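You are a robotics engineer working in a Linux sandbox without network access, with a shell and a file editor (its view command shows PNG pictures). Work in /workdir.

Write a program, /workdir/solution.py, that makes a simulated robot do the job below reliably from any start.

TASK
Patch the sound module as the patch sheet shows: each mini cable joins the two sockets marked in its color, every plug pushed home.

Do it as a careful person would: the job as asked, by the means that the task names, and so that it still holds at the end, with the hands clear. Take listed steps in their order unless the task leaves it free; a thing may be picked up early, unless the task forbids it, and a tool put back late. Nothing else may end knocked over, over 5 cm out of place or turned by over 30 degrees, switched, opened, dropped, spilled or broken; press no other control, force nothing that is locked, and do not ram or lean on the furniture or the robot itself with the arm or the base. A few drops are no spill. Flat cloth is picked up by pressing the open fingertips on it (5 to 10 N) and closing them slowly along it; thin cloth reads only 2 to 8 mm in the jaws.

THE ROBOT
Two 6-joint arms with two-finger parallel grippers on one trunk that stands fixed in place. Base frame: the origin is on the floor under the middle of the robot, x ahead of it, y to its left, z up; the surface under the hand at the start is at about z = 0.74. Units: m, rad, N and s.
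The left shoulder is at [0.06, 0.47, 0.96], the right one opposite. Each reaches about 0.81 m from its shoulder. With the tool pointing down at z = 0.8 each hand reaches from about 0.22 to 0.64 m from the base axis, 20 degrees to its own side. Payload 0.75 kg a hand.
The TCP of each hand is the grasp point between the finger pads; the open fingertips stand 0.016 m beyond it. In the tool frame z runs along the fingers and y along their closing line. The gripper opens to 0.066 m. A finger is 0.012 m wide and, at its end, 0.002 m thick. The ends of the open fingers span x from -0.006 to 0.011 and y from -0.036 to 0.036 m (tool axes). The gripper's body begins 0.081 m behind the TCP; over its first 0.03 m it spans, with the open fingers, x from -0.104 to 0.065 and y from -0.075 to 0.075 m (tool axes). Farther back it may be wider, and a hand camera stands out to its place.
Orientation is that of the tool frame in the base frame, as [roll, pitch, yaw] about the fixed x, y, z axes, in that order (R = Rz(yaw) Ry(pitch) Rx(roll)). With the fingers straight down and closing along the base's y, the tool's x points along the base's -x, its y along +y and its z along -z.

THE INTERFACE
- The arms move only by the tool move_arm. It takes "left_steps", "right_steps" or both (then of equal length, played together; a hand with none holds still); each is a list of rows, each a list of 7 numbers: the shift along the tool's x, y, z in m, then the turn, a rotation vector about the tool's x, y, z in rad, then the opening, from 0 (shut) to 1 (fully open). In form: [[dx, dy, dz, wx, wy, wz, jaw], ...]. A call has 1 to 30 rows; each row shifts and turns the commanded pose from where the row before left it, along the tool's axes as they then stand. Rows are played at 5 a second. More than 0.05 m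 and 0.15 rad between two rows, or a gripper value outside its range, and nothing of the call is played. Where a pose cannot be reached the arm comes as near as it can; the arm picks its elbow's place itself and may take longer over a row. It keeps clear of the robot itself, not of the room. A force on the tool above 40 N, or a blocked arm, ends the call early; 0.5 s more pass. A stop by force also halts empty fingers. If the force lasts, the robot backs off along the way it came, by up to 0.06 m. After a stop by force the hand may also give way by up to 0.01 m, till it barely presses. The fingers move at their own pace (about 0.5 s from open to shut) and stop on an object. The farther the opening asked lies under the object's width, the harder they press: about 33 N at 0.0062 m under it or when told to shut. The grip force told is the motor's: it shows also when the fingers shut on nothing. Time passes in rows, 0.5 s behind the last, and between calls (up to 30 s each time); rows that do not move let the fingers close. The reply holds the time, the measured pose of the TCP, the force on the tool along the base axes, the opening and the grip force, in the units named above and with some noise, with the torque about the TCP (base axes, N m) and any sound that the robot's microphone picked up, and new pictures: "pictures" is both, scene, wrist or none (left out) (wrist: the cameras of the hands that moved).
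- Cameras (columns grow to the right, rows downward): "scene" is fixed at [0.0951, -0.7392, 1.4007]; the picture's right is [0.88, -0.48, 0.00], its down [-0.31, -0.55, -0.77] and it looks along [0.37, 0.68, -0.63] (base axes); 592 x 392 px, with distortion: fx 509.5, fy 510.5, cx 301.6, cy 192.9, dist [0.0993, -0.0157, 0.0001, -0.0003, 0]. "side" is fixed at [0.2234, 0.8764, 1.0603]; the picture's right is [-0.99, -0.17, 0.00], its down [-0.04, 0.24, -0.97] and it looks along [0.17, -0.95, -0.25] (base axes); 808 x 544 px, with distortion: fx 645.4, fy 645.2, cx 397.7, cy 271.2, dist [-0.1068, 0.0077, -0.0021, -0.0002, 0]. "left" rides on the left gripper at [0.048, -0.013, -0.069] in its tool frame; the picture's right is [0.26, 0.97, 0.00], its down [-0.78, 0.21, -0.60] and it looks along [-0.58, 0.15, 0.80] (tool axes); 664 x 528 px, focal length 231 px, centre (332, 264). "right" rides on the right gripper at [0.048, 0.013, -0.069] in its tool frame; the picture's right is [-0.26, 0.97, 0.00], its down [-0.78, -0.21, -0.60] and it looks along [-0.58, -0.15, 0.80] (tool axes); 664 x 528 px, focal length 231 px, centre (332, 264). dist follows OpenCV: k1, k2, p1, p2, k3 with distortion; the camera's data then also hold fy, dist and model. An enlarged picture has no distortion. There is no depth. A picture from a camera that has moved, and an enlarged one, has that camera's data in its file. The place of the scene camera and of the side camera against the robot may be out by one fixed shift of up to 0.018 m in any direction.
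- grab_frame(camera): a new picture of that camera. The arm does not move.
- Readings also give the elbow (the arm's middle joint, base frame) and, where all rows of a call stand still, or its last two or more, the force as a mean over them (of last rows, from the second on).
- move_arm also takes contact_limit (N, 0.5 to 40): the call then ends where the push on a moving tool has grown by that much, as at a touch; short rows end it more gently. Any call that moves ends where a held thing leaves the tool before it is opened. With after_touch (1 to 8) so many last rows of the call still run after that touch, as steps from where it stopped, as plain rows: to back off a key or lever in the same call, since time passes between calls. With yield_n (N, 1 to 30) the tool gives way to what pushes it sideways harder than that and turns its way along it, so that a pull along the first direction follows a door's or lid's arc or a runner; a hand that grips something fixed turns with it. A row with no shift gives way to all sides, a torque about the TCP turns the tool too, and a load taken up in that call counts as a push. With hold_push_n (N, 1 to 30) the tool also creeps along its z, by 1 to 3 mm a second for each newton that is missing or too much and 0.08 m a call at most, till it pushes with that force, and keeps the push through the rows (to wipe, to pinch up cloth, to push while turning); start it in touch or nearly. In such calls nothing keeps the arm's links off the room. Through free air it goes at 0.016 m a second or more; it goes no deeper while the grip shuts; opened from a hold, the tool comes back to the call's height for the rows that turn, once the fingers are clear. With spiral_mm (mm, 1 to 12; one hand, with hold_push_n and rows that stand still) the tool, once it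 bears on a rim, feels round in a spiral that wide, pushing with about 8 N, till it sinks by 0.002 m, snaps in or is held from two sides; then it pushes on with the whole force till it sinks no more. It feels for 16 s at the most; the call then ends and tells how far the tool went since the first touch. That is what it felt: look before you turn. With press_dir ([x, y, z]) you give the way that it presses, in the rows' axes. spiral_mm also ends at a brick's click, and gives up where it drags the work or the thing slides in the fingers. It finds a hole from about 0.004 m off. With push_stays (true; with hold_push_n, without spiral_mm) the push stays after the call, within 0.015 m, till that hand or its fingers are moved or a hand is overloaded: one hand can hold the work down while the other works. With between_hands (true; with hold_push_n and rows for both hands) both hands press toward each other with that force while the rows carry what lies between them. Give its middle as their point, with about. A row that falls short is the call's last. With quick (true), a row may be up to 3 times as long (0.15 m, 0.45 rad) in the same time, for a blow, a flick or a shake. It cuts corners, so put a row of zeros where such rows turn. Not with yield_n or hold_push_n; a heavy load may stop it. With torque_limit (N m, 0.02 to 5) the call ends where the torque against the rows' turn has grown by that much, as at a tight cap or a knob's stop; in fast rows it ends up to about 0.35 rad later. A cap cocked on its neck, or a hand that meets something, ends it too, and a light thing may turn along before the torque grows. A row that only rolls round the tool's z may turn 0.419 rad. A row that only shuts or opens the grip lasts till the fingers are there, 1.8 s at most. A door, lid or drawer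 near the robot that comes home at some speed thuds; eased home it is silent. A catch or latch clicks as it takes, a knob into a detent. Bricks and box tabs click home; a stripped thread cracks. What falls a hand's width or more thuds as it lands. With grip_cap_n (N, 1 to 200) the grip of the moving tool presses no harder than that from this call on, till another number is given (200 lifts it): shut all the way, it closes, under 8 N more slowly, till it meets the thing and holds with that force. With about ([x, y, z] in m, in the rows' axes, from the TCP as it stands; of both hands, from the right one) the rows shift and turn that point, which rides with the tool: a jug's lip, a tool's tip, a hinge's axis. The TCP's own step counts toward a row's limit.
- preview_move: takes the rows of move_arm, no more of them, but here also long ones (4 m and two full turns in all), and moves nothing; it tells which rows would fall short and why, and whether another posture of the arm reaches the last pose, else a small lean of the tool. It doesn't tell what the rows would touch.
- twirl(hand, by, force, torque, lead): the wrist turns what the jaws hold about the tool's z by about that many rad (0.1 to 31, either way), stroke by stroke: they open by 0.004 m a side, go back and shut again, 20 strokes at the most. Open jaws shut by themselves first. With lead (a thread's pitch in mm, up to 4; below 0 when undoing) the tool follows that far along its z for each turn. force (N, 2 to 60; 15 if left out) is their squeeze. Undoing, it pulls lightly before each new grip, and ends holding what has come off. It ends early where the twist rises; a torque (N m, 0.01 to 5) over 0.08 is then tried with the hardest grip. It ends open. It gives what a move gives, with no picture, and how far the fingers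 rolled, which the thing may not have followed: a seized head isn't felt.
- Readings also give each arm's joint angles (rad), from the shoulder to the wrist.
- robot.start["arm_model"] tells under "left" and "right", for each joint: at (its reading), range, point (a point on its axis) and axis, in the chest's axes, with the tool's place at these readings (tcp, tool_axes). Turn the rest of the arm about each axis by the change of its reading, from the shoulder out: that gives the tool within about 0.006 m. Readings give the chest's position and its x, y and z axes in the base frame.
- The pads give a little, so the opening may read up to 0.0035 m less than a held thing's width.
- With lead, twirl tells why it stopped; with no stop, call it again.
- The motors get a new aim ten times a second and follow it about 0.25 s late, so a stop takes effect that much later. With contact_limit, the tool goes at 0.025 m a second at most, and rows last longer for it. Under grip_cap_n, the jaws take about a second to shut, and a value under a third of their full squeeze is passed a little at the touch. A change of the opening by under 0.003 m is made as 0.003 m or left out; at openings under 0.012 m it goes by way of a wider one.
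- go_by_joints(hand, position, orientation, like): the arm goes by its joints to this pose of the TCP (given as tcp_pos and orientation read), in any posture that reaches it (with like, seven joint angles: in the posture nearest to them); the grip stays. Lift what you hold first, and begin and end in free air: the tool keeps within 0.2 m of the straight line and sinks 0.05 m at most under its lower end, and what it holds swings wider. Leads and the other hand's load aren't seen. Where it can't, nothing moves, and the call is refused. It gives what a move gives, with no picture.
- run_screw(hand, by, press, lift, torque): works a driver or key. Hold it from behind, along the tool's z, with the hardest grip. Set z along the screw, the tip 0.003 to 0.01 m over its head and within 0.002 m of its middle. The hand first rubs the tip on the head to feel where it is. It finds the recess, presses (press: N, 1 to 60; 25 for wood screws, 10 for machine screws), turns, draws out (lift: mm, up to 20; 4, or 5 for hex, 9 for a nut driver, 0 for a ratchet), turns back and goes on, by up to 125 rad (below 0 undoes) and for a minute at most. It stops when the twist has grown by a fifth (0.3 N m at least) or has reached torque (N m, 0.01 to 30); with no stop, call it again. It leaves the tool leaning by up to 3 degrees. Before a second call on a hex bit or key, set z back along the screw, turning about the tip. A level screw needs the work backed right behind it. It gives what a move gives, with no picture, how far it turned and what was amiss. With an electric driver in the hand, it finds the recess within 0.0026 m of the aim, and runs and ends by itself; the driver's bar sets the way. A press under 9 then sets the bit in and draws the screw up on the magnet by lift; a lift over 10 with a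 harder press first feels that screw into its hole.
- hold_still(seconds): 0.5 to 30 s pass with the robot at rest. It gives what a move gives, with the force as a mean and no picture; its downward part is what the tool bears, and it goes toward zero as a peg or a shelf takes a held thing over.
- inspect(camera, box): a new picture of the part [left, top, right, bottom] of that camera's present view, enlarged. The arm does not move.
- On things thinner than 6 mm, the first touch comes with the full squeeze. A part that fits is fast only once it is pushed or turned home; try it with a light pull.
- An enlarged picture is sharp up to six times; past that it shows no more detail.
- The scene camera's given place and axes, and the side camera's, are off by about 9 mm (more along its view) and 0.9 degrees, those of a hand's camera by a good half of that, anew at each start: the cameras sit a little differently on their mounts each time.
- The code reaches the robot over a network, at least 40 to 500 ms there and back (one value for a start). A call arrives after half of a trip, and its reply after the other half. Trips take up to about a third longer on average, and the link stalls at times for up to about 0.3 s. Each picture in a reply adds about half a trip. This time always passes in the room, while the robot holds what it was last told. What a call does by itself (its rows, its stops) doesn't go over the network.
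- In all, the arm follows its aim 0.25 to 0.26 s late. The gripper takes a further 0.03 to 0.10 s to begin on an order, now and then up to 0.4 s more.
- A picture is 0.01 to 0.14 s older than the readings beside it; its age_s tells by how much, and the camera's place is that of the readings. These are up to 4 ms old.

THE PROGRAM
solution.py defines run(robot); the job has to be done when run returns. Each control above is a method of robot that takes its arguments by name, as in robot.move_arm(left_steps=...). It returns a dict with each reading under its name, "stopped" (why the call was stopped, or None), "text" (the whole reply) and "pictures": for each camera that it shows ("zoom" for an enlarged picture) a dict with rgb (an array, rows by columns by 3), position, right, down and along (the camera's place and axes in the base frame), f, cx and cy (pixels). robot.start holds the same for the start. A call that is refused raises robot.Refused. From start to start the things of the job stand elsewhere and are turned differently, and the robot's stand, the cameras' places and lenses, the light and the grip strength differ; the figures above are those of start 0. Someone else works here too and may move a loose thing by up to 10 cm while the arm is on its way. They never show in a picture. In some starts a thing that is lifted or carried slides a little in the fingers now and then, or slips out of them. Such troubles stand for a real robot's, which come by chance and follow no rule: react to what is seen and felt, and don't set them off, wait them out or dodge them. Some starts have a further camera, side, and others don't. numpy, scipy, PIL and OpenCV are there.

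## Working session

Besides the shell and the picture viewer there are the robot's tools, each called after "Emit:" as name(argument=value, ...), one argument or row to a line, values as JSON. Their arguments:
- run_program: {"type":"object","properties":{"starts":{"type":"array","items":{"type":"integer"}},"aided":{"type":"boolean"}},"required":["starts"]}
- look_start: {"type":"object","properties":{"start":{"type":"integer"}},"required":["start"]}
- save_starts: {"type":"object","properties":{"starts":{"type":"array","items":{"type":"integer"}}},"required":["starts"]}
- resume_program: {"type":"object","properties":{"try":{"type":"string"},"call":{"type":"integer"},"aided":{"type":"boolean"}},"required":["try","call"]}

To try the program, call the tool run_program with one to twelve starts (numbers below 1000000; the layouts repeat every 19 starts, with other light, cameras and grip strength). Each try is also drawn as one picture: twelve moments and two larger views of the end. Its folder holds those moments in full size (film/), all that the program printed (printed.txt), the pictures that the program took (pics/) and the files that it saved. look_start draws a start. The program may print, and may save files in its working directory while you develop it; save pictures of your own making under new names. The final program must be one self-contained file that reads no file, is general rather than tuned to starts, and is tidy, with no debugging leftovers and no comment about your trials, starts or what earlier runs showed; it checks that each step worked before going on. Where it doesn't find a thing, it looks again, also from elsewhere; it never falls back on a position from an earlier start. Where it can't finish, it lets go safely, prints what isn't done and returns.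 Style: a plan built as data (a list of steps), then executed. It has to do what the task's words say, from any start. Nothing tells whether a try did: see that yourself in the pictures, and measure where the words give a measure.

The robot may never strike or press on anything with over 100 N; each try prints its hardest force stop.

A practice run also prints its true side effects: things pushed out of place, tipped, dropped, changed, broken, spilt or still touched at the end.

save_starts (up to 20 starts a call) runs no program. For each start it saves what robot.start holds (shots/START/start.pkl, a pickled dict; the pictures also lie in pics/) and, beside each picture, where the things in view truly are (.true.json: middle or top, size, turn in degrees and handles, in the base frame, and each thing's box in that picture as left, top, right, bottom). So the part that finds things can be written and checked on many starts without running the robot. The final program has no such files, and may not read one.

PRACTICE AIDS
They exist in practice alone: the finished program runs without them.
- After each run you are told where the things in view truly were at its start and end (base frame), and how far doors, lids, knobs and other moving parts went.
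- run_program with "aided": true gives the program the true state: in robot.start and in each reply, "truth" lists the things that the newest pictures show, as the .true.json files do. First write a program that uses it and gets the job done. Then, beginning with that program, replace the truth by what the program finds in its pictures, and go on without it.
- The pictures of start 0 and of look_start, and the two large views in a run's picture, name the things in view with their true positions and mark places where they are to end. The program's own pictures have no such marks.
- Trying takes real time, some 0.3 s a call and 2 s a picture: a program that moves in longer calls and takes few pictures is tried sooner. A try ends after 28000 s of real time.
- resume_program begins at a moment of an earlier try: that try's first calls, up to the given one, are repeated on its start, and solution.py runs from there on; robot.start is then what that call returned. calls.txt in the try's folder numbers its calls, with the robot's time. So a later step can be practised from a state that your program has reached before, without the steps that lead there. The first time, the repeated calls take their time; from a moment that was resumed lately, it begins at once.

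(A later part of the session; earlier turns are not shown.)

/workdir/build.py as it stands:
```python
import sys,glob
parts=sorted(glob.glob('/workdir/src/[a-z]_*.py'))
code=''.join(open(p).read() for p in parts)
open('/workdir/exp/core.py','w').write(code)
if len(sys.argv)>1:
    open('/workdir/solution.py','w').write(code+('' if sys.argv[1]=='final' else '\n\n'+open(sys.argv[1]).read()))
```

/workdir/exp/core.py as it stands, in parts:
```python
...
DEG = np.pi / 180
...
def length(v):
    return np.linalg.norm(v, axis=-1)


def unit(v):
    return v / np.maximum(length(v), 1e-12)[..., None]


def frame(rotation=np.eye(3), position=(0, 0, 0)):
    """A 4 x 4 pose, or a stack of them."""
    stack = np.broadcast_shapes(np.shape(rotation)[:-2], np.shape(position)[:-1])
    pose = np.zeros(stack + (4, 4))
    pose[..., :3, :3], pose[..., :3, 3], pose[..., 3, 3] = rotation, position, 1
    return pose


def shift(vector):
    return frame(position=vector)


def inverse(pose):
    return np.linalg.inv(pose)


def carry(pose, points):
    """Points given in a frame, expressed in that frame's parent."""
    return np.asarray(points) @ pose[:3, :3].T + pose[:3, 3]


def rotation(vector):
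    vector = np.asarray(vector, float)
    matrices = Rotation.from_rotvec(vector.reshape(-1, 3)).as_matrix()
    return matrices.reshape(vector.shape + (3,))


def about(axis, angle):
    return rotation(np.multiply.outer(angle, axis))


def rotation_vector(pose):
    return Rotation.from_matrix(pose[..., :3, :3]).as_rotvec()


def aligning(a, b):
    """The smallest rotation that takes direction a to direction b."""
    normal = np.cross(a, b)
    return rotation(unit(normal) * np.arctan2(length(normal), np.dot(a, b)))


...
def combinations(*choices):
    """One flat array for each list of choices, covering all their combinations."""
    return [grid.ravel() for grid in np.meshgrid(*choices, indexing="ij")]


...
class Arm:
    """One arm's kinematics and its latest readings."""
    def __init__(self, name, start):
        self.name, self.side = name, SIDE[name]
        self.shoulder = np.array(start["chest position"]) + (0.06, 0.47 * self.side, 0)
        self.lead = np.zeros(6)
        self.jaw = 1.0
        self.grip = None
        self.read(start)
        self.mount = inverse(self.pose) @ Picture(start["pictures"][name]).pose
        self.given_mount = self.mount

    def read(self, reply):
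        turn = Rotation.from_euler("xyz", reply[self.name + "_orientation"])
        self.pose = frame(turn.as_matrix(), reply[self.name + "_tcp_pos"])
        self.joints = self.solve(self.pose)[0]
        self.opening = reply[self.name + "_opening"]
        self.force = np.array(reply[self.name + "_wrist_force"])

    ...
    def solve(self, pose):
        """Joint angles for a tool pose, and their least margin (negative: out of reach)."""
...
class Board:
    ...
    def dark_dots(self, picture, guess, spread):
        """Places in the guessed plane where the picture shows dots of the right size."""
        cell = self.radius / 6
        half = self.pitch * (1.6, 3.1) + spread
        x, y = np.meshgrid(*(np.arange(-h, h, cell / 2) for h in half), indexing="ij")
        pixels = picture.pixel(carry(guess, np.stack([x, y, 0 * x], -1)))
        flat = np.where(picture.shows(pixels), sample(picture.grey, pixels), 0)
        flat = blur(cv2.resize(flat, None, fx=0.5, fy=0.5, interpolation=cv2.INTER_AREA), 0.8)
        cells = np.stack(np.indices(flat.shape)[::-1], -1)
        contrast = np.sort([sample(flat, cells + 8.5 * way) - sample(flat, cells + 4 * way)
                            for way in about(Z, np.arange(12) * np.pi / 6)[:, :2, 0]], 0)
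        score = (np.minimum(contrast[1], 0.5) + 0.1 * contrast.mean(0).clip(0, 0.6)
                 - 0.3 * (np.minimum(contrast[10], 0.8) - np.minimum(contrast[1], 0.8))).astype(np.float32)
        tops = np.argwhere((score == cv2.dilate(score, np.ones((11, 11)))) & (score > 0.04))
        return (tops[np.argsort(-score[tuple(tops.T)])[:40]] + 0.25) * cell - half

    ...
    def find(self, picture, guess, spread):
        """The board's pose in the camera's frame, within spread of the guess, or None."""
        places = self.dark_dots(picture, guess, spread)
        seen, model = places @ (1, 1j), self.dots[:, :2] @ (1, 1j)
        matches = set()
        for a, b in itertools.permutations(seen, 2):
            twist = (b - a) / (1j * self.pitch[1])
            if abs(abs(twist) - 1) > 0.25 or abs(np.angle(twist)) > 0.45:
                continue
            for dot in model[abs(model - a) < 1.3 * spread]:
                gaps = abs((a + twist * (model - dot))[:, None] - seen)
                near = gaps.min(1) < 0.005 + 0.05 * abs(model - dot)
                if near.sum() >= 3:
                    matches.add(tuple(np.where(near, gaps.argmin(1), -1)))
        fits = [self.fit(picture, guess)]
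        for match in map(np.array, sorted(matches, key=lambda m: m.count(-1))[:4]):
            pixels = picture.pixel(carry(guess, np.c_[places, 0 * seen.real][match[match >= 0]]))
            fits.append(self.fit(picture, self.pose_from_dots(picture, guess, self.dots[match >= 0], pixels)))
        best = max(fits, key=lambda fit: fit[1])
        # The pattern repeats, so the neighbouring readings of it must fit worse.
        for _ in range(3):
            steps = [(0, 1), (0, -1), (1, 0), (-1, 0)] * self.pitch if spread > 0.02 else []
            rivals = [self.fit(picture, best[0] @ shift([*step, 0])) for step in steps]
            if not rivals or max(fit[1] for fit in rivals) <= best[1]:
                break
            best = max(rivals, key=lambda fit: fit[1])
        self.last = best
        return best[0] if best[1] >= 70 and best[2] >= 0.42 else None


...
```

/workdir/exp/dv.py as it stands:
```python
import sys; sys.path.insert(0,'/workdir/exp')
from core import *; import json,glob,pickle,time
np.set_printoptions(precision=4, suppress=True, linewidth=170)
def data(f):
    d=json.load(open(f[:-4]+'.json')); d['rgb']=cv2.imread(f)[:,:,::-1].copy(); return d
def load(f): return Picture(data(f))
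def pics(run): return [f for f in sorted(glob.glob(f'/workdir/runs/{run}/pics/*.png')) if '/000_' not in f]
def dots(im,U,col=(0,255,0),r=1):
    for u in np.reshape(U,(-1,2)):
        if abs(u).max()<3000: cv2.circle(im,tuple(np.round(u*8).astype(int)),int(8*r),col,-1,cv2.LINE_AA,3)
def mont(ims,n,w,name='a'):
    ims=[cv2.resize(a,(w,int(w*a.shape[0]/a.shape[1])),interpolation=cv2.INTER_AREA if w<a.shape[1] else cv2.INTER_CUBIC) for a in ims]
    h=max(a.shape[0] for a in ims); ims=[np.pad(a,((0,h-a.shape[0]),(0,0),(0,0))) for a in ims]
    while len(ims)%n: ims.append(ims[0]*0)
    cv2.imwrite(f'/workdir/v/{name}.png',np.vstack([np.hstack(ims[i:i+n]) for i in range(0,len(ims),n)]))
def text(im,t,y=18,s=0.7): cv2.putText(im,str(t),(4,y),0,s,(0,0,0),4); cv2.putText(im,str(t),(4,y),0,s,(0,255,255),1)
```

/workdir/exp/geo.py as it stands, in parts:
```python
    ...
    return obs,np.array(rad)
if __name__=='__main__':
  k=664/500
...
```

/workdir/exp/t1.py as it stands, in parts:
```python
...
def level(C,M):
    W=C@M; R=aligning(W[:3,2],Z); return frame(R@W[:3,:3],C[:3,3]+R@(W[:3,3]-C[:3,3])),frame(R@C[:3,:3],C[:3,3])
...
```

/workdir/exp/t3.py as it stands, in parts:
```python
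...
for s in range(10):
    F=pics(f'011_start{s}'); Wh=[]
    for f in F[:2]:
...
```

View /workdir/v/a.png

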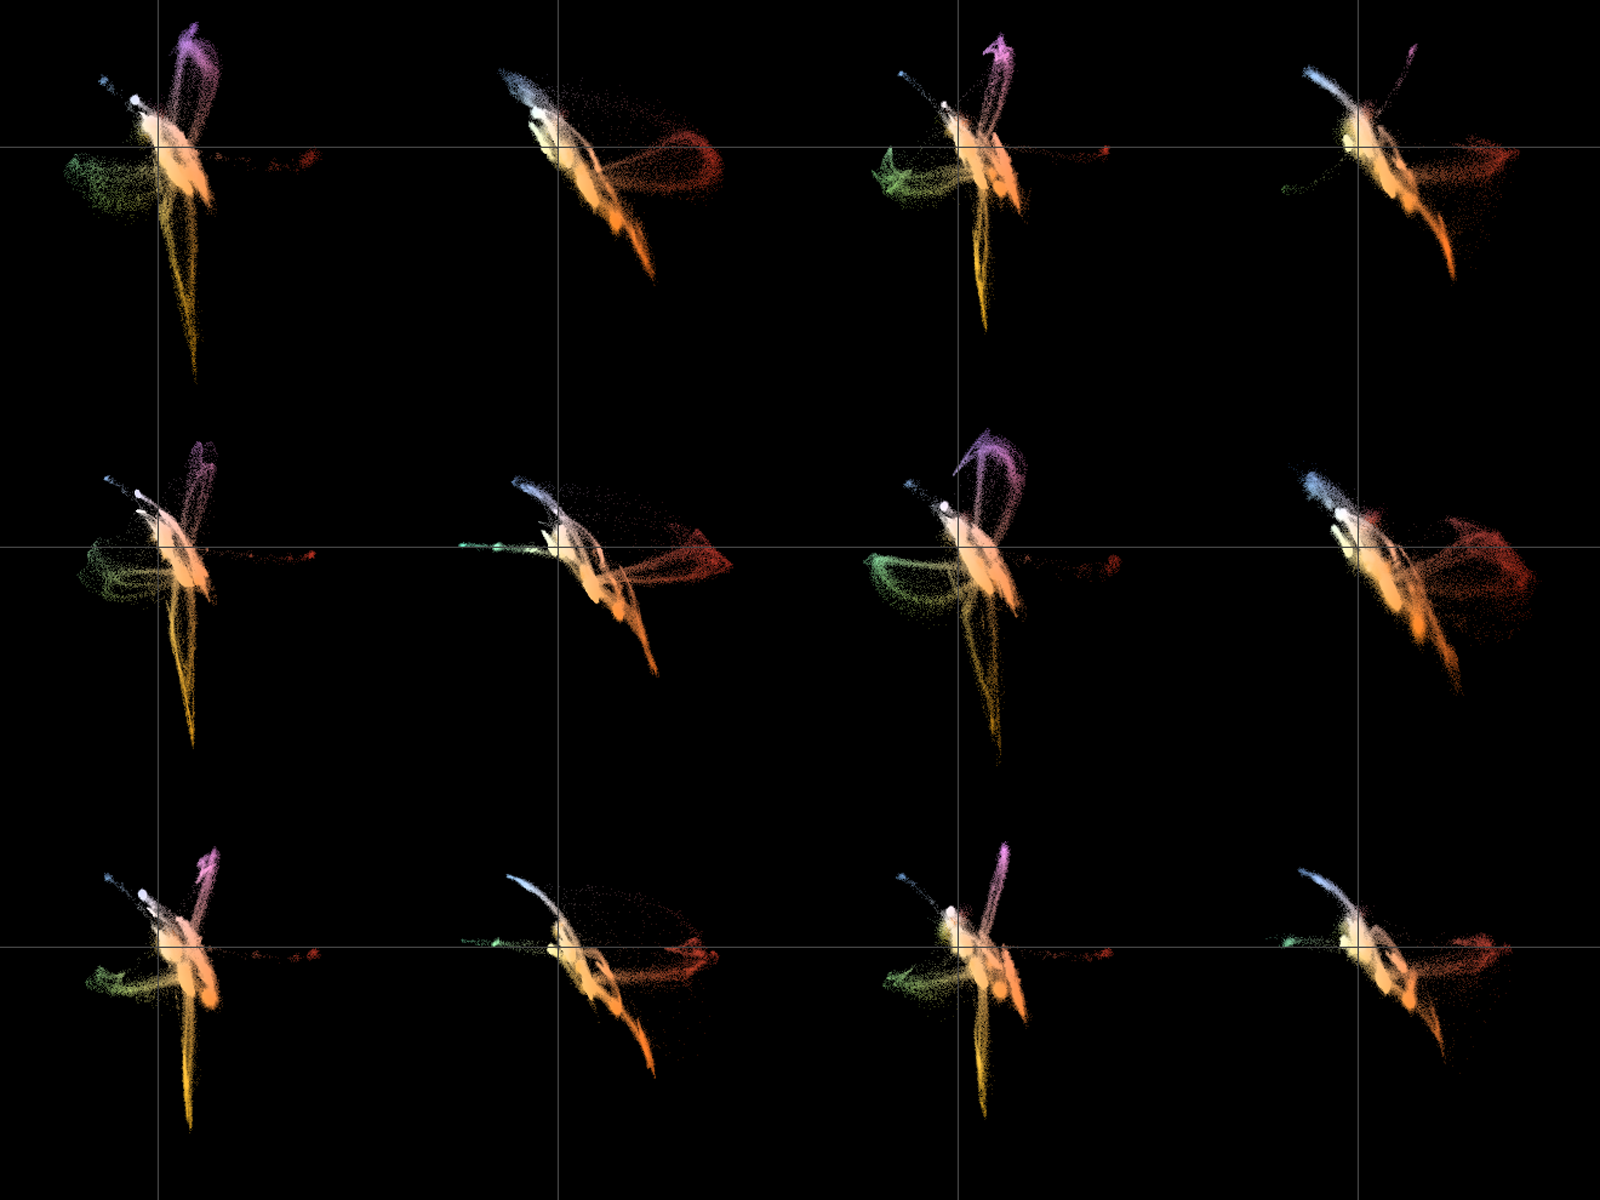

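```bash
cd /workdir; cat > src/d_board.py <<'E'

# ------------------------------------------- the panel, the sheet, the fingers

TABLE_Z, PANEL_Z = 0.74, 0.785
SHEET_SLOPE, SHEET_FOOT, SHEET_TOP, SHEET_SIDE = 61 * DEG, -0.204, 0.097, 0.21
# Sockets as (row, column): row 0 is at the front, column 0 on the left.
SOCKETS = [(row, column) for row in range(3) for column in range(6) if row < 2 or column > 3]


def edge(start, end, light, count):
    """Rows of (point, tangent, direction to the light side) along a straight edge."""
    return np.c_[np.linspace(start, end, count), np.tile([*unit(np.subtract(end, start)), *light], (count, 1))]


def edge_pixels(picture, pose, edges):
    """Pixels of edge points, their normals in the picture, and pixels per metre across them."""
    points, tangents, light = edges[:, :3], edges[:, 3:6], edges[:, 6:]
    seen = picture.pixel(carry(pose, points))
    across = unit((picture.pixel(carry(pose, points + 1e-4 * tangents)) - seen)[:, ::-1] * (1, -1))
    scale = ((picture.pixel(carry(pose, points + 1e-4 * light)) - seen) * across).sum(1) * 1e4
    return seen, across * np.sign(scale)[:, None], abs(scale)


def fit_edges(picture, pose, edges, reaches, stiffness=(1e4,) * 3 + (1e2,) * 3, anchor=None):
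    """Pull a rigid model's edges onto the picture's: its pose in the camera, hits and hit rate."""
    offsets = np.linspace(-1, 1, 25)
    for reach in reaches:
        seen, across, scale = edge_pixels(picture, pose, edges)
        shown = picture.shows(seen, 4) & (carry(pose, edges[:, :3])[:, 2] > 0.02) & picture.clear(seen)
        if shown.sum() < 20:
            return pose, 0, 0
        points, seen, across = edges[shown, :3], seen[shown], across[shown]
        span = np.maximum(scale[shown] * reach, 2.5)
        line = seen[:, None] + across[:, None] * np.outer(span, offsets)[..., None]
        light, dark = (sample(picture.level, line + sign * across[:, None]) for sign in (1, -1))
        rise = (light - dark) / light.mean(1, keepdims=True)
        offset, strength = peaks(rise * (1 - 0.4 * offsets ** 2), offsets)
        found, sharp = seen + across * (offset * span)[:, None], strength > 0.08
        for narrowing in 0.7 ** np.arange(6):
            placed = carry(pose, points)
            miss = ((found - picture.pixel(placed)) * across).sum(1)
            slope = picture.slope(placed, across)
            weight = sharp / (1 + (miss / np.maximum(0.4, 0.5 * span * narrowing)) ** 2) ** 2
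            pose = stepped(pose, np.c_[slope, np.cross(placed, slope)], miss, weight, stiffness, anchor)
    hits = sharp & (abs(miss) < 0.8)
    return pose, hits.sum(), hits.mean()


def stepped(pose, slopes, misses, weights, stiffness, anchor=None):
    """The pose after one least-squares step; a stiffness holds it toward the anchor."""
    drift = np.eye(4) if anchor is None else pose @ inverse(anchor)
    pull = slopes.T * weights
    step = np.linalg.solve(pull @ slopes + np.diag(stiffness),
                           pull @ misses - stiffness * np.r_[drift[:3, 3], rotation_vector(drift)])
    return frame(rotation(step[3:]), step[:3]) @ pose


class Board:
    """A light, flat face with the sockets as dark dots, column lines, headers and a border.

    Its frame has x along the columns, y to the left and z out of the face.
    """

    def __init__(self, pitch, radius, header, back, side):
        self.pitch, self.radius = np.array(pitch), radius
        self.dots = np.array([[(r - 1) * pitch[0], (2.5 - c) * pitch[1], 0] for r, c in SOCKETS])
        turns = about(Z, np.arange(16) * np.pi / 8)
        edges = [np.c_[dot + radius * turns[..., 0], turns[..., 1], turns[..., 0]] for dot in self.dots]
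        front, rear = header + 0.004, back - 0.005
        for sign in (-1, 1):
            for y in np.arange(-2, 3) * pitch[1] + sign * 0.0004:
                edges.append(edge((front, y, 0), (rear, y, 0), sign * Y, 10))
            edges.append(edge((front, sign * side, 0), (rear, sign * side, 0), -sign * Y, 20))
        for y in (np.arange(6) - 2.5) * pitch[1]:
            edges.append(edge((header, y - 0.4 * pitch[1], 0), (header, y + 0.4 * pitch[1], 0), X, 8))
        self.edges = np.vstack(edges + [edge((back, -0.95 * side, 0), (back, 0.95 * side, 0), -X, 30)])

    def fit(self, picture, pose):
        return fit_edges(picture, pose, self.edges, (0.003, 0.002, 0.001, 0.001))

    def dark_dots(self, picture, guess, spread):
        """Places in the guessed plane where the picture shows dots of the right size."""
        cell = self.radius / 6
        half = self.pitch * (1.6, 3.1) + spread
        x, y = np.meshgrid(*(np.arange(-h, h, cell / 2) for h in half), indexing="ij")
        pixels = picture.pixel(carry(guess, np.stack([x, y, 0 * x], -1)))
        flat = np.where(picture.shows(pixels), np.log(sample(picture.level, pixels)), 0)
        flat = blur(cv2.resize(flat, None, fx=0.5, fy=0.5, interpolation=cv2.INTER_AREA), 0.8)
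        cells = np.stack(np.indices(flat.shape)[::-1], -1)
        contrast = np.sort([sample(flat, cells + 8.5 * way) - sample(flat, cells + 4 * way)
                            for way in about(Z, np.arange(12) * np.pi / 6)[:, :2, 0]], 0).clip(None, 0.6)
        score = contrast[1] - 0.3 * (contrast[10] - contrast[1]) + 0.1 * contrast.mean(0).clip(0)
        tops = np.argwhere((score == cv2.dilate(score, np.ones((11, 11)))) & (score > 0.04))
        return (tops[np.argsort(-score[tuple(tops.T)])[:40]] + 0.25) * cell - half

    @staticmethod
    def pose_from_dots(picture, guess, dots, pixels):
        pose, dots, across = guess, np.repeat(dots, 2, 0), np.tile(np.eye(2), (len(dots), 1))
        for narrowing in 0.6 ** np.arange(8):
            placed = carry(pose, dots)
            metres = placed[:, 2] / picture.focus
            miss = ((np.repeat(pixels, 2, 0) - picture.pixel(placed)) * across).sum(1) * metres
            slope = picture.slope(placed, across) * metres[:, None]
            weight = 1 / (1 + (miss / (0.03 * narrowing + 0.001)) ** 2)
            pose = stepped(pose, np.c_[slope, np.cross(placed, slope)], miss, weight, (1e-3,) * 3 + (1e-4,) * 3, guess)
        return pose

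    def find(self, picture, guess, spread):
        """The board's pose in the camera's frame, within spread of the guess, or None."""
        places = self.dark_dots(picture, guess, spread)
        seen, model = places @ (1, 1j), self.dots[:, :2] @ (1, 1j)
        matches = set()
        for a, b in itertools.permutations(seen, 2):
            twist = (b - a) / (1j * self.pitch[1])
            if abs(abs(twist) - 1) > 0.25 or abs(np.angle(twist)) > 0.45:
                continue
            for dot in model[abs(model - a) < 1.3 * spread]:
                gaps = abs((a + twist * (model - dot))[:, None] - seen)
                near = gaps.min(1) < 0.005 + 0.05 * abs(model - dot)
                if near.sum() >= 3:
                    matches.add(tuple(np.where(near, gaps.argmin(1), -1)))
        fits = [self.fit(picture, guess)]
        for match in map(np.array, sorted(matches, key=lambda m: m.count(-1))[:4]):
            pixels = picture.pixel(carry(guess, np.c_[places, 0 * seen.real][match[match >= 0]]))
            fits.append(self.fit(picture, self.pose_from_dots(picture, guess, self.dots[match >= 0], pixels)))
        best = max(fits, key=lambda fit: fit[1])
        # The pattern repeats: where the guess is loose, the neighbouring readings must fit worse.
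        for _ in range(3 if spread > 0.02 else 0):
            rivals = [self.fit(picture, best[0] @ shift([*step, 0]))
                      for step in [(0, 1), (0, -1), (1, 0), (-1, 0)] * self.pitch]
            if max(fit[1] for fit in rivals) <= best[1]:
                break
            best = max(rivals, key=lambda fit: fit[1])
        self.last = best  # DEV
        return best[0] if best[1] >= 70 and best[2] >= 0.42 else None


PANEL = Board((0.046, 0.048), 0.0061, header=-0.0761, back=0.073, side=0.1485)
SHEET = Board((0.0472, 0.0622), 0.0085, header=-0.0747, back=0.064, side=0.188)


def finger_edges(opening, sign):
    """The outline of one finger's end as the hand's camera sees it, in the tool frame."""
    edges = np.vstack([edge((0.0008, 0, 0.016), (0.0075, 0, 0.016), Z, 6),
                       edge((-0.0013, 0, 0.014), (-0.0071, 0, -0.019), -X, 14),
                       edge((0.0117, -0.0012, 0.010), (0.0155, 0.0042, -0.006), X + Y, 10)])
    edges[:, 1] += opening / 2
    return edges * np.tile((1, sign, 1), 3)


def finger_corners(opening, sign):
    """Points whose hull is what one finger hides from the hand's camera."""
    corners = np.array([(-0.001, 0, 0.0165), (0.009, 0, 0.0165), (-0.013, 0, -0.052),
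                        (0.023, 0.015, -0.038), (0, 0.04, -0.05)])
    return (corners + opening / 2 * Y) * (1, sign, 1)


def find_mount(picture, mount, opening):
    """The camera's true pose in the tool frame, from where it sees the open fingertips; or None."""
    edges = np.vstack([finger_edges(opening, sign) for sign in (-1, 1)])
    tool = inverse(mount)
    across = 3 * edge_pixels(picture, tool, edges)[1]
    shifts = np.transpose(combinations(*[np.linspace(-0.012, 0.012, 19)] * 3))
    pixels = picture.pixel(carry(tool, edges[:, :3]) + shifts[:, None])
    contrast = np.log(sample(picture.level, pixels + across) / sample(picture.level, pixels - across))
    best = shift(shifts[contrast.clip(-0.5, 0.7).sum(1).argmax()]) @ tool
    pose, _, rate = fit_edges(picture, best, edges, (0.002, 0.001, 0.001), (1e4,) * 3 + (5e3,) * 3, tool)
    return inverse(pose) if rate > 0.7 else None

E
cat > src/c_picture.py <<'E'

# ------------------------------------------------------------------ pictures

# Colours as (log red/green, log blue/green).
COLOURS = {"yellow": (0.32, -1.28), "green": (-0.36, -0.45), "red": (1.1, -0.25),
           "purple": (0.43, 0.42), "blue": (-0.23, 0.28), "orange": (0.72, -1.02)}
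BACKGROUND = [(0, 0), (-0.03, 0.03), (0.12, -0.22), (0.26, -0.48), (0.38, -0.62), (0.47, -0.5), (0.3, -0.25), (0, -0.25)]


def sample(image, pixels):
    """The image's values at pixel positions of any array shape."""
    shape = pixels.shape[:-1]
    grid = np.clip(pixels, -1e4, 1e4).astype(np.float32).reshape(-1, shape[-1], 2)
    values = cv2.remap(image, grid[..., 0], grid[..., 1], cv2.INTER_LINEAR, borderMode=cv2.BORDER_REPLICATE)
    return values.reshape(shape + image.shape[2:])


def blur(image, sigma):
    return cv2.GaussianBlur(image.astype(np.float32), (0, 0), sigma)


def peaks(scores, offsets):
    """For each row of scores: the offset of its peak, between samples, and the peak's height."""
    k = np.clip(scores.argmax(1), 1, len(offsets) - 2)
    before, top, after = (scores[np.arange(len(k)), k + i] for i in (-1, 0, 1))
    part = np.clip(0.5 * (before - after) / np.minimum(before - 2 * top + after, -1e-9), -1, 1)
    return offsets[k] + part * (offsets[1] - offsets[0]), top


def colour_tables():
    """For each colour, a table from chroma (50 cells a unit, 0 in the middle) to likeness, 0 to 1."""
    chroma = np.stack(np.meshgrid(*[np.arange(-100, 101) / 50] * 2), -1)[:, :, None]
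    gaps = {name: length(chroma - np.outer((0.8, 1, 1.2), colour)).min(2) for name, colour in COLOURS.items()}
    background = length(chroma - BACKGROUND).min(2)
    rivals = {name: np.min([background] + [gaps[other] for other in gaps if other != name], 0) for name in gaps}
    return {name: np.clip(0.5 + 1.1 * (rivals[name] - gaps[name]) / (rivals[name] + gaps[name]), 0, 1).astype(np.float32)
            for name in gaps}


COLOUR_TABLES = colour_tables()


class Picture:
    """A hand camera's picture, with its pinhole model and its pose in the base frame."""

    def __init__(self, data):
        self.rgb, self.focus = data["rgb"], data["f"]
        self.centre = np.array([data["cx"], data["cy"]]) - 0.5
        self.size = np.array(self.rgb.shape[1::-1])
        axes = Rotation.from_matrix(np.transpose([data["right"], data["down"], data["along"]]))
        self.pose = frame(axes.as_matrix(), data["position"])
        self.smooth = blur(self.rgb, 0.8) + 12
        self.level = 0.5 * (self.smooth.min(2) + self.smooth.mean(2))
        self.hidden = np.zeros(self.level.shape, np.uint8)

    def pixel(self, points):
        return points[..., :2] / np.maximum(points[..., 2:], 1e-4) * self.focus + self.centre

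    def ray(self, pixels):
        slope = (pixels - self.centre) / self.focus
        return unit(np.concatenate([slope, np.ones_like(slope[..., :1])], -1))

    def slope(self, points, across):
        """How far points move across the picture, in given directions, per metre of their shift."""
        depth = points[:, 2:]
        return np.c_[across, -(across * points[:, :2]).sum(1, keepdims=True) / depth] * self.focus / depth

    def shows(self, pixels, border=1):
        return ((pixels >= border) & (pixels <= self.size - 1 - border)).all(-1)

    def hide(self, corners):
        """Mark what lies behind the hull of these points as hidden."""
        cv2.fillConvexPoly(self.hidden, cv2.convexHull(self.pixel(corners).round().astype(np.int32)), 1)

    def clear(self, pixels):
        return sample(self.hidden, pixels) == 0

    def likeness(self, colour):
        """How much each pixel looks like this colour, from 0 to 1."""
        chroma = np.log(self.smooth[..., ::2] / self.smooth[..., 1:2])
        return sample(COLOUR_TABLES[colour], 100 + 50 * chroma)

E
cat > src/e_plug.py <<'E'

# --------------------------------------------------------------------- plugs
# A plug's frame has its origin at the pin's tip and its z along the pin, away from the cable.

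PIN, BARREL_END, PLUG_END = 0.014, 0.040, 0.050
PIN_RADIUS, BARREL_RADIUS = 0.00175, 0.0055
PLUG_MIDDLE = 0.027


def plug_frame(point, axis, back=0.0):
    """The frame of a plug whose axis passes through point, so far back from its tip."""
    return frame(aligning(Z, axis), point + back * axis)


def on_axis(plug, back):
    return plug[:3, 3] - np.multiply.outer(back, plug[:3, 2])


def plug_radius(back):
    return np.interp(back, (0, 0.0025, PIN, PIN + 1e-6, BARREL_END, BARREL_END + 1e-6, PLUG_END, PLUG_END + 1e-6),
                     (0.001, PIN_RADIUS, PIN_RADIUS, BARREL_RADIUS, BARREL_RADIUS, 0.0045, 0.0028, PIN_RADIUS))


SIDE_BACKS = np.r_[np.linspace(0.0152, 0.0388, 12), np.linspace(0.0415, 0.0488, 4), np.linspace(0.0035, 0.011, 4)]
RIM_ANGLES = np.array([-72, -58, -44, -31, 31, 44, 58, 72]) * DEG
ON_PIN = np.r_[np.tile(SIDE_BACKS < PIN, 2), np.zeros(len(RIM_ANGLES), bool)]
ON_RIM = np.arange(len(ON_PIN)) >= 2 * len(SIDE_BACKS)


def plug_outline(plug):
    """Points of a plug's silhouette and tangents, seen from the origin: both sides and the front rim."""
    tip, axis = plug[:3, 3], plug[:3, 2]
    side = unit(np.cross(axis, tip))
    near = np.cross(axis, side)
    radius = plug_radius(SIDE_BACKS)[:, None]
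    lean = radius / abs(tip @ near)
    points = [on_axis(plug, SIDE_BACKS) + radius * (sign * side * np.sqrt(1 - lean.clip(0, 1) ** 2) + lean * near)
              for sign in (-1, 1)]
    tangents = [np.tile(-sign * axis, (len(SIDE_BACKS), 1)) for sign in (-1, 1)]
    rim = on_axis(plug, PIN)
    bulge = near * np.sign(rim @ axis)
    sine, cosine = np.sin(RIM_ANGLES)[:, None], np.cos(RIM_ANGLES)[:, None]
    return (np.vstack(points + [rim + BARREL_RADIUS * (sine * side + cosine * bulge)]),
            np.vstack(tangents + [cosine * side - sine * bulge]))


def nudged(plug, step):
    """The plug shifted by step[:3] and turned about its middle by step[3:]."""
    return plug_frame(on_axis(plug, PLUG_MIDDLE) + step[:3], unit(plug[:3, 2] + plug[:3, :2] @ step[3:]), PLUG_MIDDLE)


def fit_plug(picture, likeness, plug, plane, slack):
    """Fit a plug's silhouette to the picture: its frame in the camera and the share that matches.

    The plug is expected in the plane z = 0 of the given frame, within slack (metres, radians).
    """
    offsets, steps = np.linspace(-1, 1, 33), np.diag([1e-5] * 3 + [1e-3] * 2)
    for reach in (0.005, 0.003, 0.0015, 0.001, 0.0008):
        points, tangents = plug_outline(plug)
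        if not points[:, 2].min() > 0.03:
            return plug, 0
        seen, scale = picture.pixel(points), picture.focus / points[:, 2].mean()
        outward = unit((picture.pixel(points + 1e-4 * tangents) - seen)[:, ::-1] * (1, -1))[:, None]
        span, step = max(reach * scale, 2.5), max(reach * scale / 16, 0.7)
        line = seen[:, None] + outward * span * offsets[:, None]
        inner, outer = (sample(picture.smooth, line + sign * step * outward) for sign in (-1, 1))
        contrast = length(inner - outer) / length(inner).mean(1, keepdims=True)
        inner, outer = (sample(likeness, line + sign * (step + 1.8) * outward) for sign in (-1, 1))
        gate = np.where(ON_PIN[:, None], 0.5 * (reach < 0.002), np.clip(inner - 0.7 * outer, 0, 0.7) / 0.7)
        offset, strength = peaks(np.sqrt(contrast) * gate * (1 - 0.3 * offsets ** 2), offsets)
        shown = picture.shows(seen, 3) & picture.clear(seen)
        found, sharp = seen + outward[:, 0] * (offset * span)[:, None], shown & (strength > 0.08)
        noise = 0.25 + 0.00004 * scale

        def misses(plug):
            across = ((picture.pixel(plug_outline(plug)[0]) - found) * outward[:, 0]).sum(1)
            height = (on_axis(plug, PLUG_MIDDLE) - plane[:3, 3]) @ plane[:3, 2]
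            return np.r_[across / noise, height / slack[0], plug[:3, 2] @ plane[:3, 2] / slack[1]]

        for narrowing in (1, 0.5, 0.25, 0.15):
            miss = misses(plug)
            slopes = np.transpose([(misses(nudged(plug, step)) - miss) / step.max() for step in steps])
            width = max(1.5, 0.6 * span * narrowing / noise)
            weight = np.r_[sharp * np.where(ON_PIN, 0.15, 0.3) / (1 + (miss[:-2] / width) ** 2) ** 2, 1, 1]
            pull = slopes.T * weight * (1 if reach < 0.002 else np.r_[np.full(len(sharp), width ** -2), 1, 1])
            plug = nudged(plug, -np.linalg.solve(pull @ slopes + np.diag([1e4] * 3 + [10] * 2), pull @ miss))
    hits = sharp & (abs(misses(plug)[:-2]) < 3)
    fit_plug.last = found, hits, shown  # DEV
    if (hits & ON_RIM).sum() < 3 or (hits & ~ON_PIN).sum() < 14:
        return plug, 0
    return plug, hits[~ON_PIN].sum() / shown[~ON_PIN].sum()


def plug_template(angle, cell):
    """Weights that reward a plug's colour on its body and punish it around; centred on its middle."""
    half = int(0.034 / cell) + 1
    x, y = (np.indices((6 * half + 3,) * 2) - (3 * half + 1)) * cell / 3
    back = PLUG_MIDDLE - x * np.cos(angle) - y * np.sin(angle)
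    aside = abs(y * np.cos(angle) - x * np.sin(angle))
    body = (back > PIN) & (back < 0.058) & (aside < plug_radius(back))
    around = (back > 0.005) & (back < 0.058) & (aside < 0.0095) & ((back < PIN - 0.001) | (aside > plug_radius(back) + 0.001))
    weights = (body / body.sum() - around / around.sum()).astype(np.float32)
    return 9 * cv2.resize(weights, (2 * half + 1,) * 2, interpolation=cv2.INTER_AREA)


def spot_plugs(picture, likeness, plane, spread, swing, scales):
    """Rough frames of plug-shaped patches in a plane, the likeliest first.

    They lie within spread of the plane's origin and point within swing of its x.
    """
    cell = 0.0014
    axis = np.arange(-spread - 0.035, spread + 0.035, cell)
    x, y = np.meshgrid(axis, axis, indexing="ij")
    points = carry(plane, np.stack([x, y, 0 * x], -1))
    pixels = picture.pixel(points)
    soft = blur(likeness, max(0.3, 0.4 * cell * picture.focus / length(plane[:3, 3])))
    flat = sample(soft, pixels) * picture.shows(pixels) * (np.hypot(x, y) < spread + 0.035)
    angles = np.arange(-swing, swing + 0.01, 12 * DEG)
    kinds = list(itertools.product(angles, scales))
    scores = np.array([cv2.filter2D(flat, -1, plug_template(angle, cell / scale)) for angle, scale in kinds])
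    best = scores.max(0)
    tops = np.argwhere((best == cv2.dilate(best, np.ones((13, 13)))) & (best > 0.33))
    plugs = []
    for i, j in tops[np.argsort(-best[tuple(tops.T)])[:4]]:
        angle, scale = kinds[scores[:, i, j].argmax()]
        plugs.append(plug_frame(points[i, j] / scale, plane[:3, :3] @ about(Z, angle)[:, 0], PLUG_MIDDLE))
    return plugs

E
python3 build.py; cat > exp/t4.py <<'E'
from dv import *
import core
def drawplug(im,p,plug,col=(0,255,0)):
    dots(im,p.pixel(plug_outline(plug)[0]),col,1.2); dots(im,p.pixel(plug[:3,3]),(255,255,0),1.5)
if __name__=='__main__':
  ims=[]
  for s in range(10):
    F=pics(f'011_start{s}'); st=pickle.load(open(f'/workdir/shots/{s}/start.pkl','rb')); o=''
    for h,f,f0 in(('left',F[3],F[0]),('right',F[5],F[1])):
        a=Arm(h,st)
        for g in (Picture(st['pictures'][h]),load(f0)):
            m=find_mount(g,a.mount,0.066); o+=' '+(str(((m[:3,3]-a.mount[:3,3])*1e3).round(1)) if m is not None else 'None')
        p=load(f); im=p.rgb[:,:,::-1].copy(); C=p.pose; d=C[:3,:3]@p.ray(p.size/2.); c=C[:3,3]+d*(0.7455-C[2,3])/d[2]; pl=inverse(C)@shift(c); t=time.time()
        for col in COLOURS:
            L=p.likeness(col)
            for g in spot_plugs(p,L,pl,0.22,np.pi,[1]):
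                q,sc=fit_plug(p,L,g,pl,(0.015,0.12)); W=C@q
                drawplug(im,p,q,(0,255,0) if sc>0.6 else (0,0,255)); u=p.pixel(on_axis(q,0.06)); cv2.putText(im,f'{col[0]}{sc:.2f} {1e3*(on_axis(W,.027)[2]-.7455):.0f}',(int(u[0])-30,int(u[1])+len(o)%2*12+int(u[0])%30),0,.5,(255,255,255),2)
        ims.append(im)
    print(s,o,round(time.time()-t,1))
  mont(ims[:12],4,480); mont(ims[12:],4,480,'b')
E
cd exp; python3 t4.py
```

```text
0  [-4.6 -0.2  8.7] [-4.7 -0.6  8.7] [-0.2 -3.4  5. ] [-0.1 -3.3  5. ] 1.7
1  [-2.2  1.6  5.5] [-2.1  1.9  5.5] [-4.   1.2 -0.9] [-4.2  1.2 -0.9] 1.6
2  [ 5.1 -0.6 -2.6] [ 5.  -0.6 -2.8] [-4.7 -3.7  6.8] [-4.8 -3.8  6.7] 1.5
3  [ 6.8  1.2 -4.6] [ 7.   1.2 -4.5] [ 6.6  1.9 -5.6] [ 6.7  2.4 -5.9] 1.7
4  [-2.1  2.6 -0.5] [-2.   2.9 -0.4] [1.5 0.1 1.4] [1.3 0.4 1.2] 1.6
5  [0.8 3.5 3.4] [0.8 3.5 3.3] [ 3.  -6.6 -4.7] [ 3.4 -6.2 -5.1] 1.5
6  [-1.   4.4  4.1] [-0.8  4.1  4.2] [ 5.3 -2.4 -3.3] [ 5.4 -2.5 -3.4] 1.6
7  [ 4.9 -4.6 -9.4] [ 4.6 -4.7 -9.5] None [ 0.6  1.6 -2.1] 1.6
8  [ 0.2 -1.9  0.3] [-0.1 -2.1  0.6] [ 5.1 -3.  -0.1] [ 5.1 -3.1 -0.1] 1.8
9  [-4.2  1.1  3.8] None [-4.6 -7.6  5.2] [-4.6 -7.7  5.2] 1.6
```

View /workdir/v/a.png

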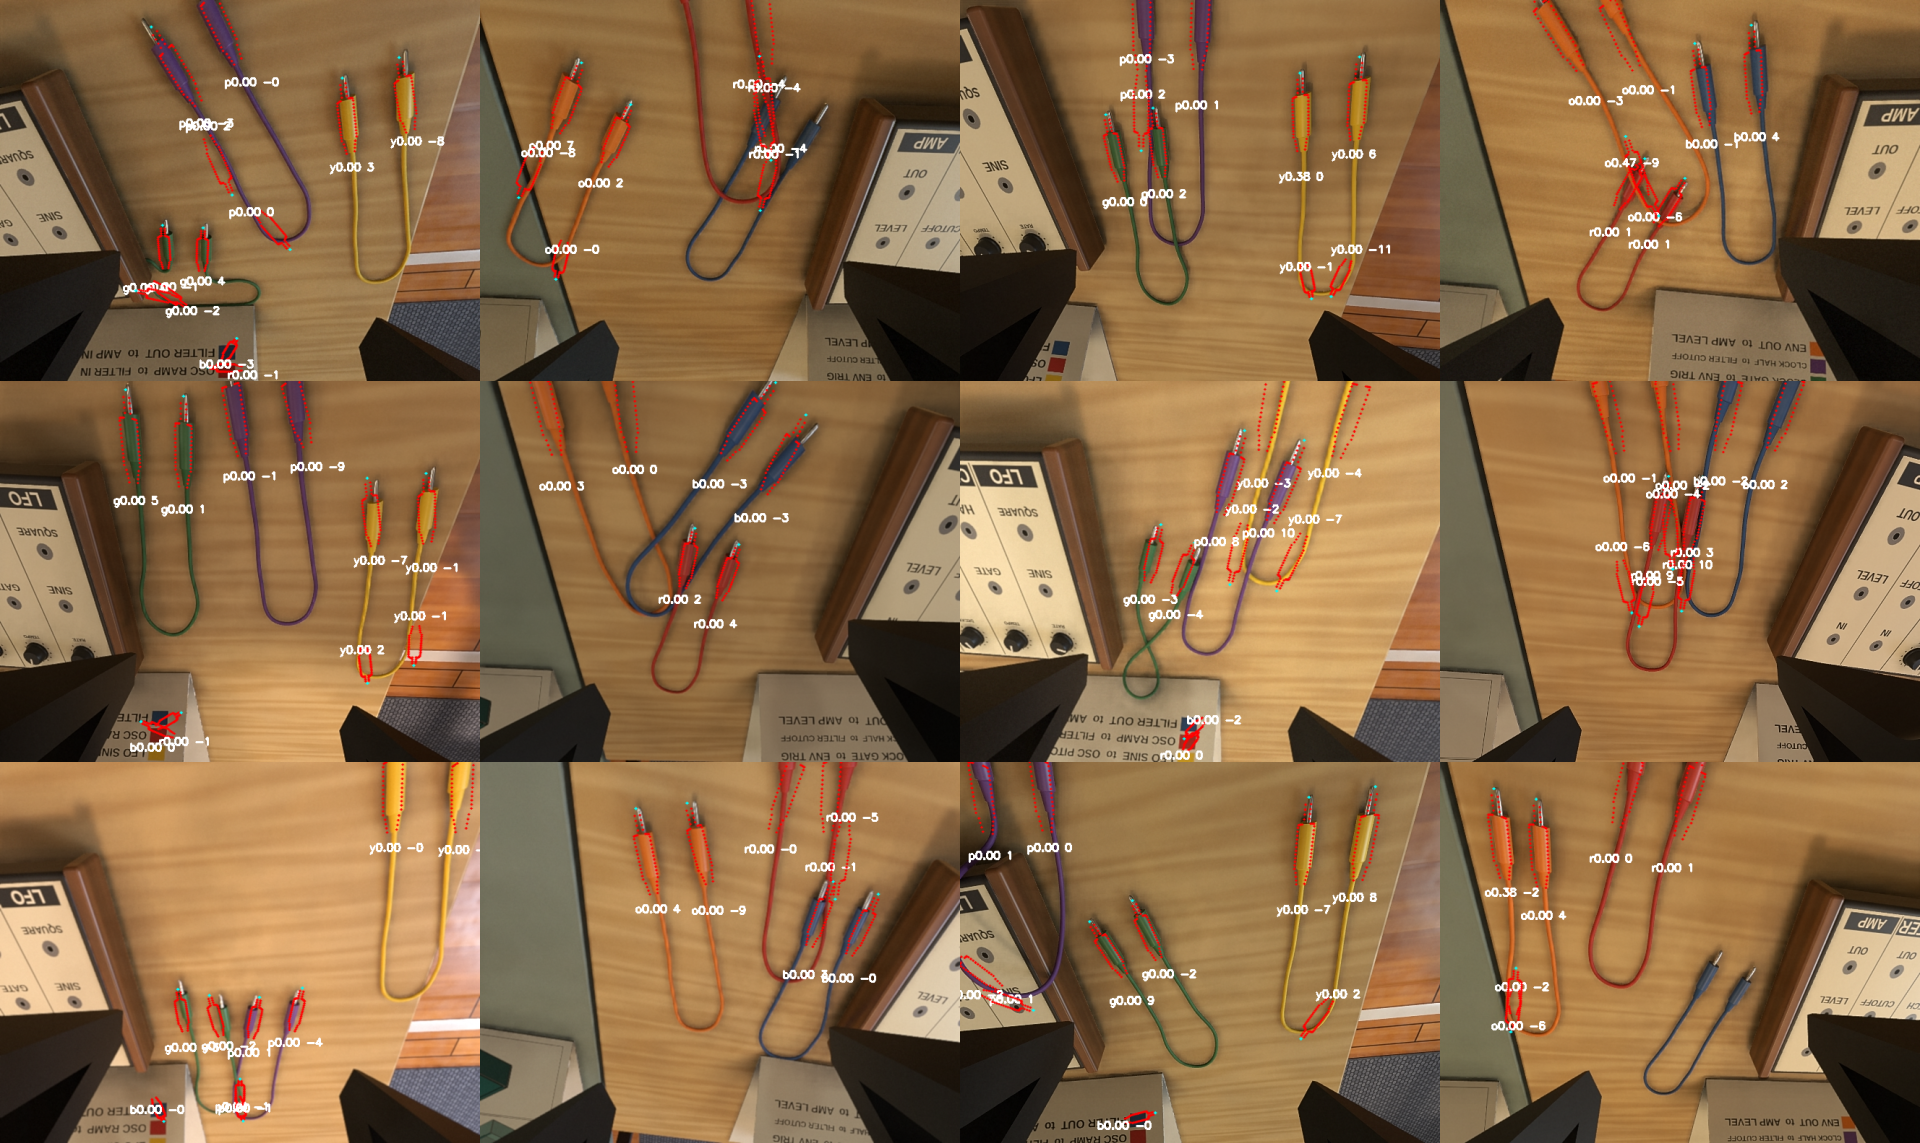

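```bash
cd /workdir; sed -i 's/outward = unit((picture.pixel(points + 1e-4 \* tangents) - seen)\[:, ::-1\] \* (1, -1))/outward = unit((picture.pixel(points + 1e-4 * tangents) - seen)[:, ::-1] * (-1, 1))/' src/e_plug.py
python3 - <<'E'
s=open('src/c_picture.py').read()
s=s.replace('"blue": (-0.23, 0.28)','"blue": (-0.15, 0.19)').replace('BACKGROUND = [(0, 0), (-0.03, 0.03),','BACKGROUND = [(0.04, -0.05),')
open('src/c_picture.py','w').write(s)
E
python3 build.py; cd exp; sed -i 's/t=time.time()$/t=time.time()/; s/drawplug(im,p,q,(0,255,0) if sc>0.6 else (0,0,255));/drawplug(im,p,q,(0,255,0) if sc>0.5 else (0,0,255))\n                if sc==0: continue\n                st_.setdefault(col,[]).append(np.log(np.median(sample(p.smooth,p.pixel(on_axis(q,np.linspace(.017,.037,9)))),0)))\n                pass;/; s/^  ims=\[\]/  ims=[]; st_={}/; s/print(s,o,round(time.time()-t,1))/pass/' t4.py; cat >> t4.py <<'E'
  for c,v in st_.items():
    v=np.array(v); v=v[:,::2]-v[:,1:2]; print(c,len(v),np.percentile(v,[0,10,50,90,100],axis=0).T.round(2).tolist())
E
python3 t4.py
```

```text
yellow 22 [[0.23, 0.24, 0.27, 0.34, 0.36], [-1.33, -1.14, -0.99, -0.45, -0.44]]
green 18 [[-0.32, -0.3, -0.24, -0.22, -0.19], [-0.42, -0.41, -0.4, -0.37, -0.33]]
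red 17 [[0.29, 0.6, 0.94, 1.11, 1.15], [-0.47, -0.39, -0.27, -0.21, -0.2]]
purple 12 [[0.29, 0.29, 0.35, 0.41, 0.42], [-0.38, -0.18, 0.3, 0.41, 0.42]]
blue 17 [[-0.23, -0.17, -0.11, -0.03, 0.26], [-0.34, 0.07, 0.13, 0.21, 0.22]]
orange 18 [[0.3, 0.33, 0.57, 0.64, 0.87], [-0.86, -0.81, -0.61, -0.5, -0.36]]
```

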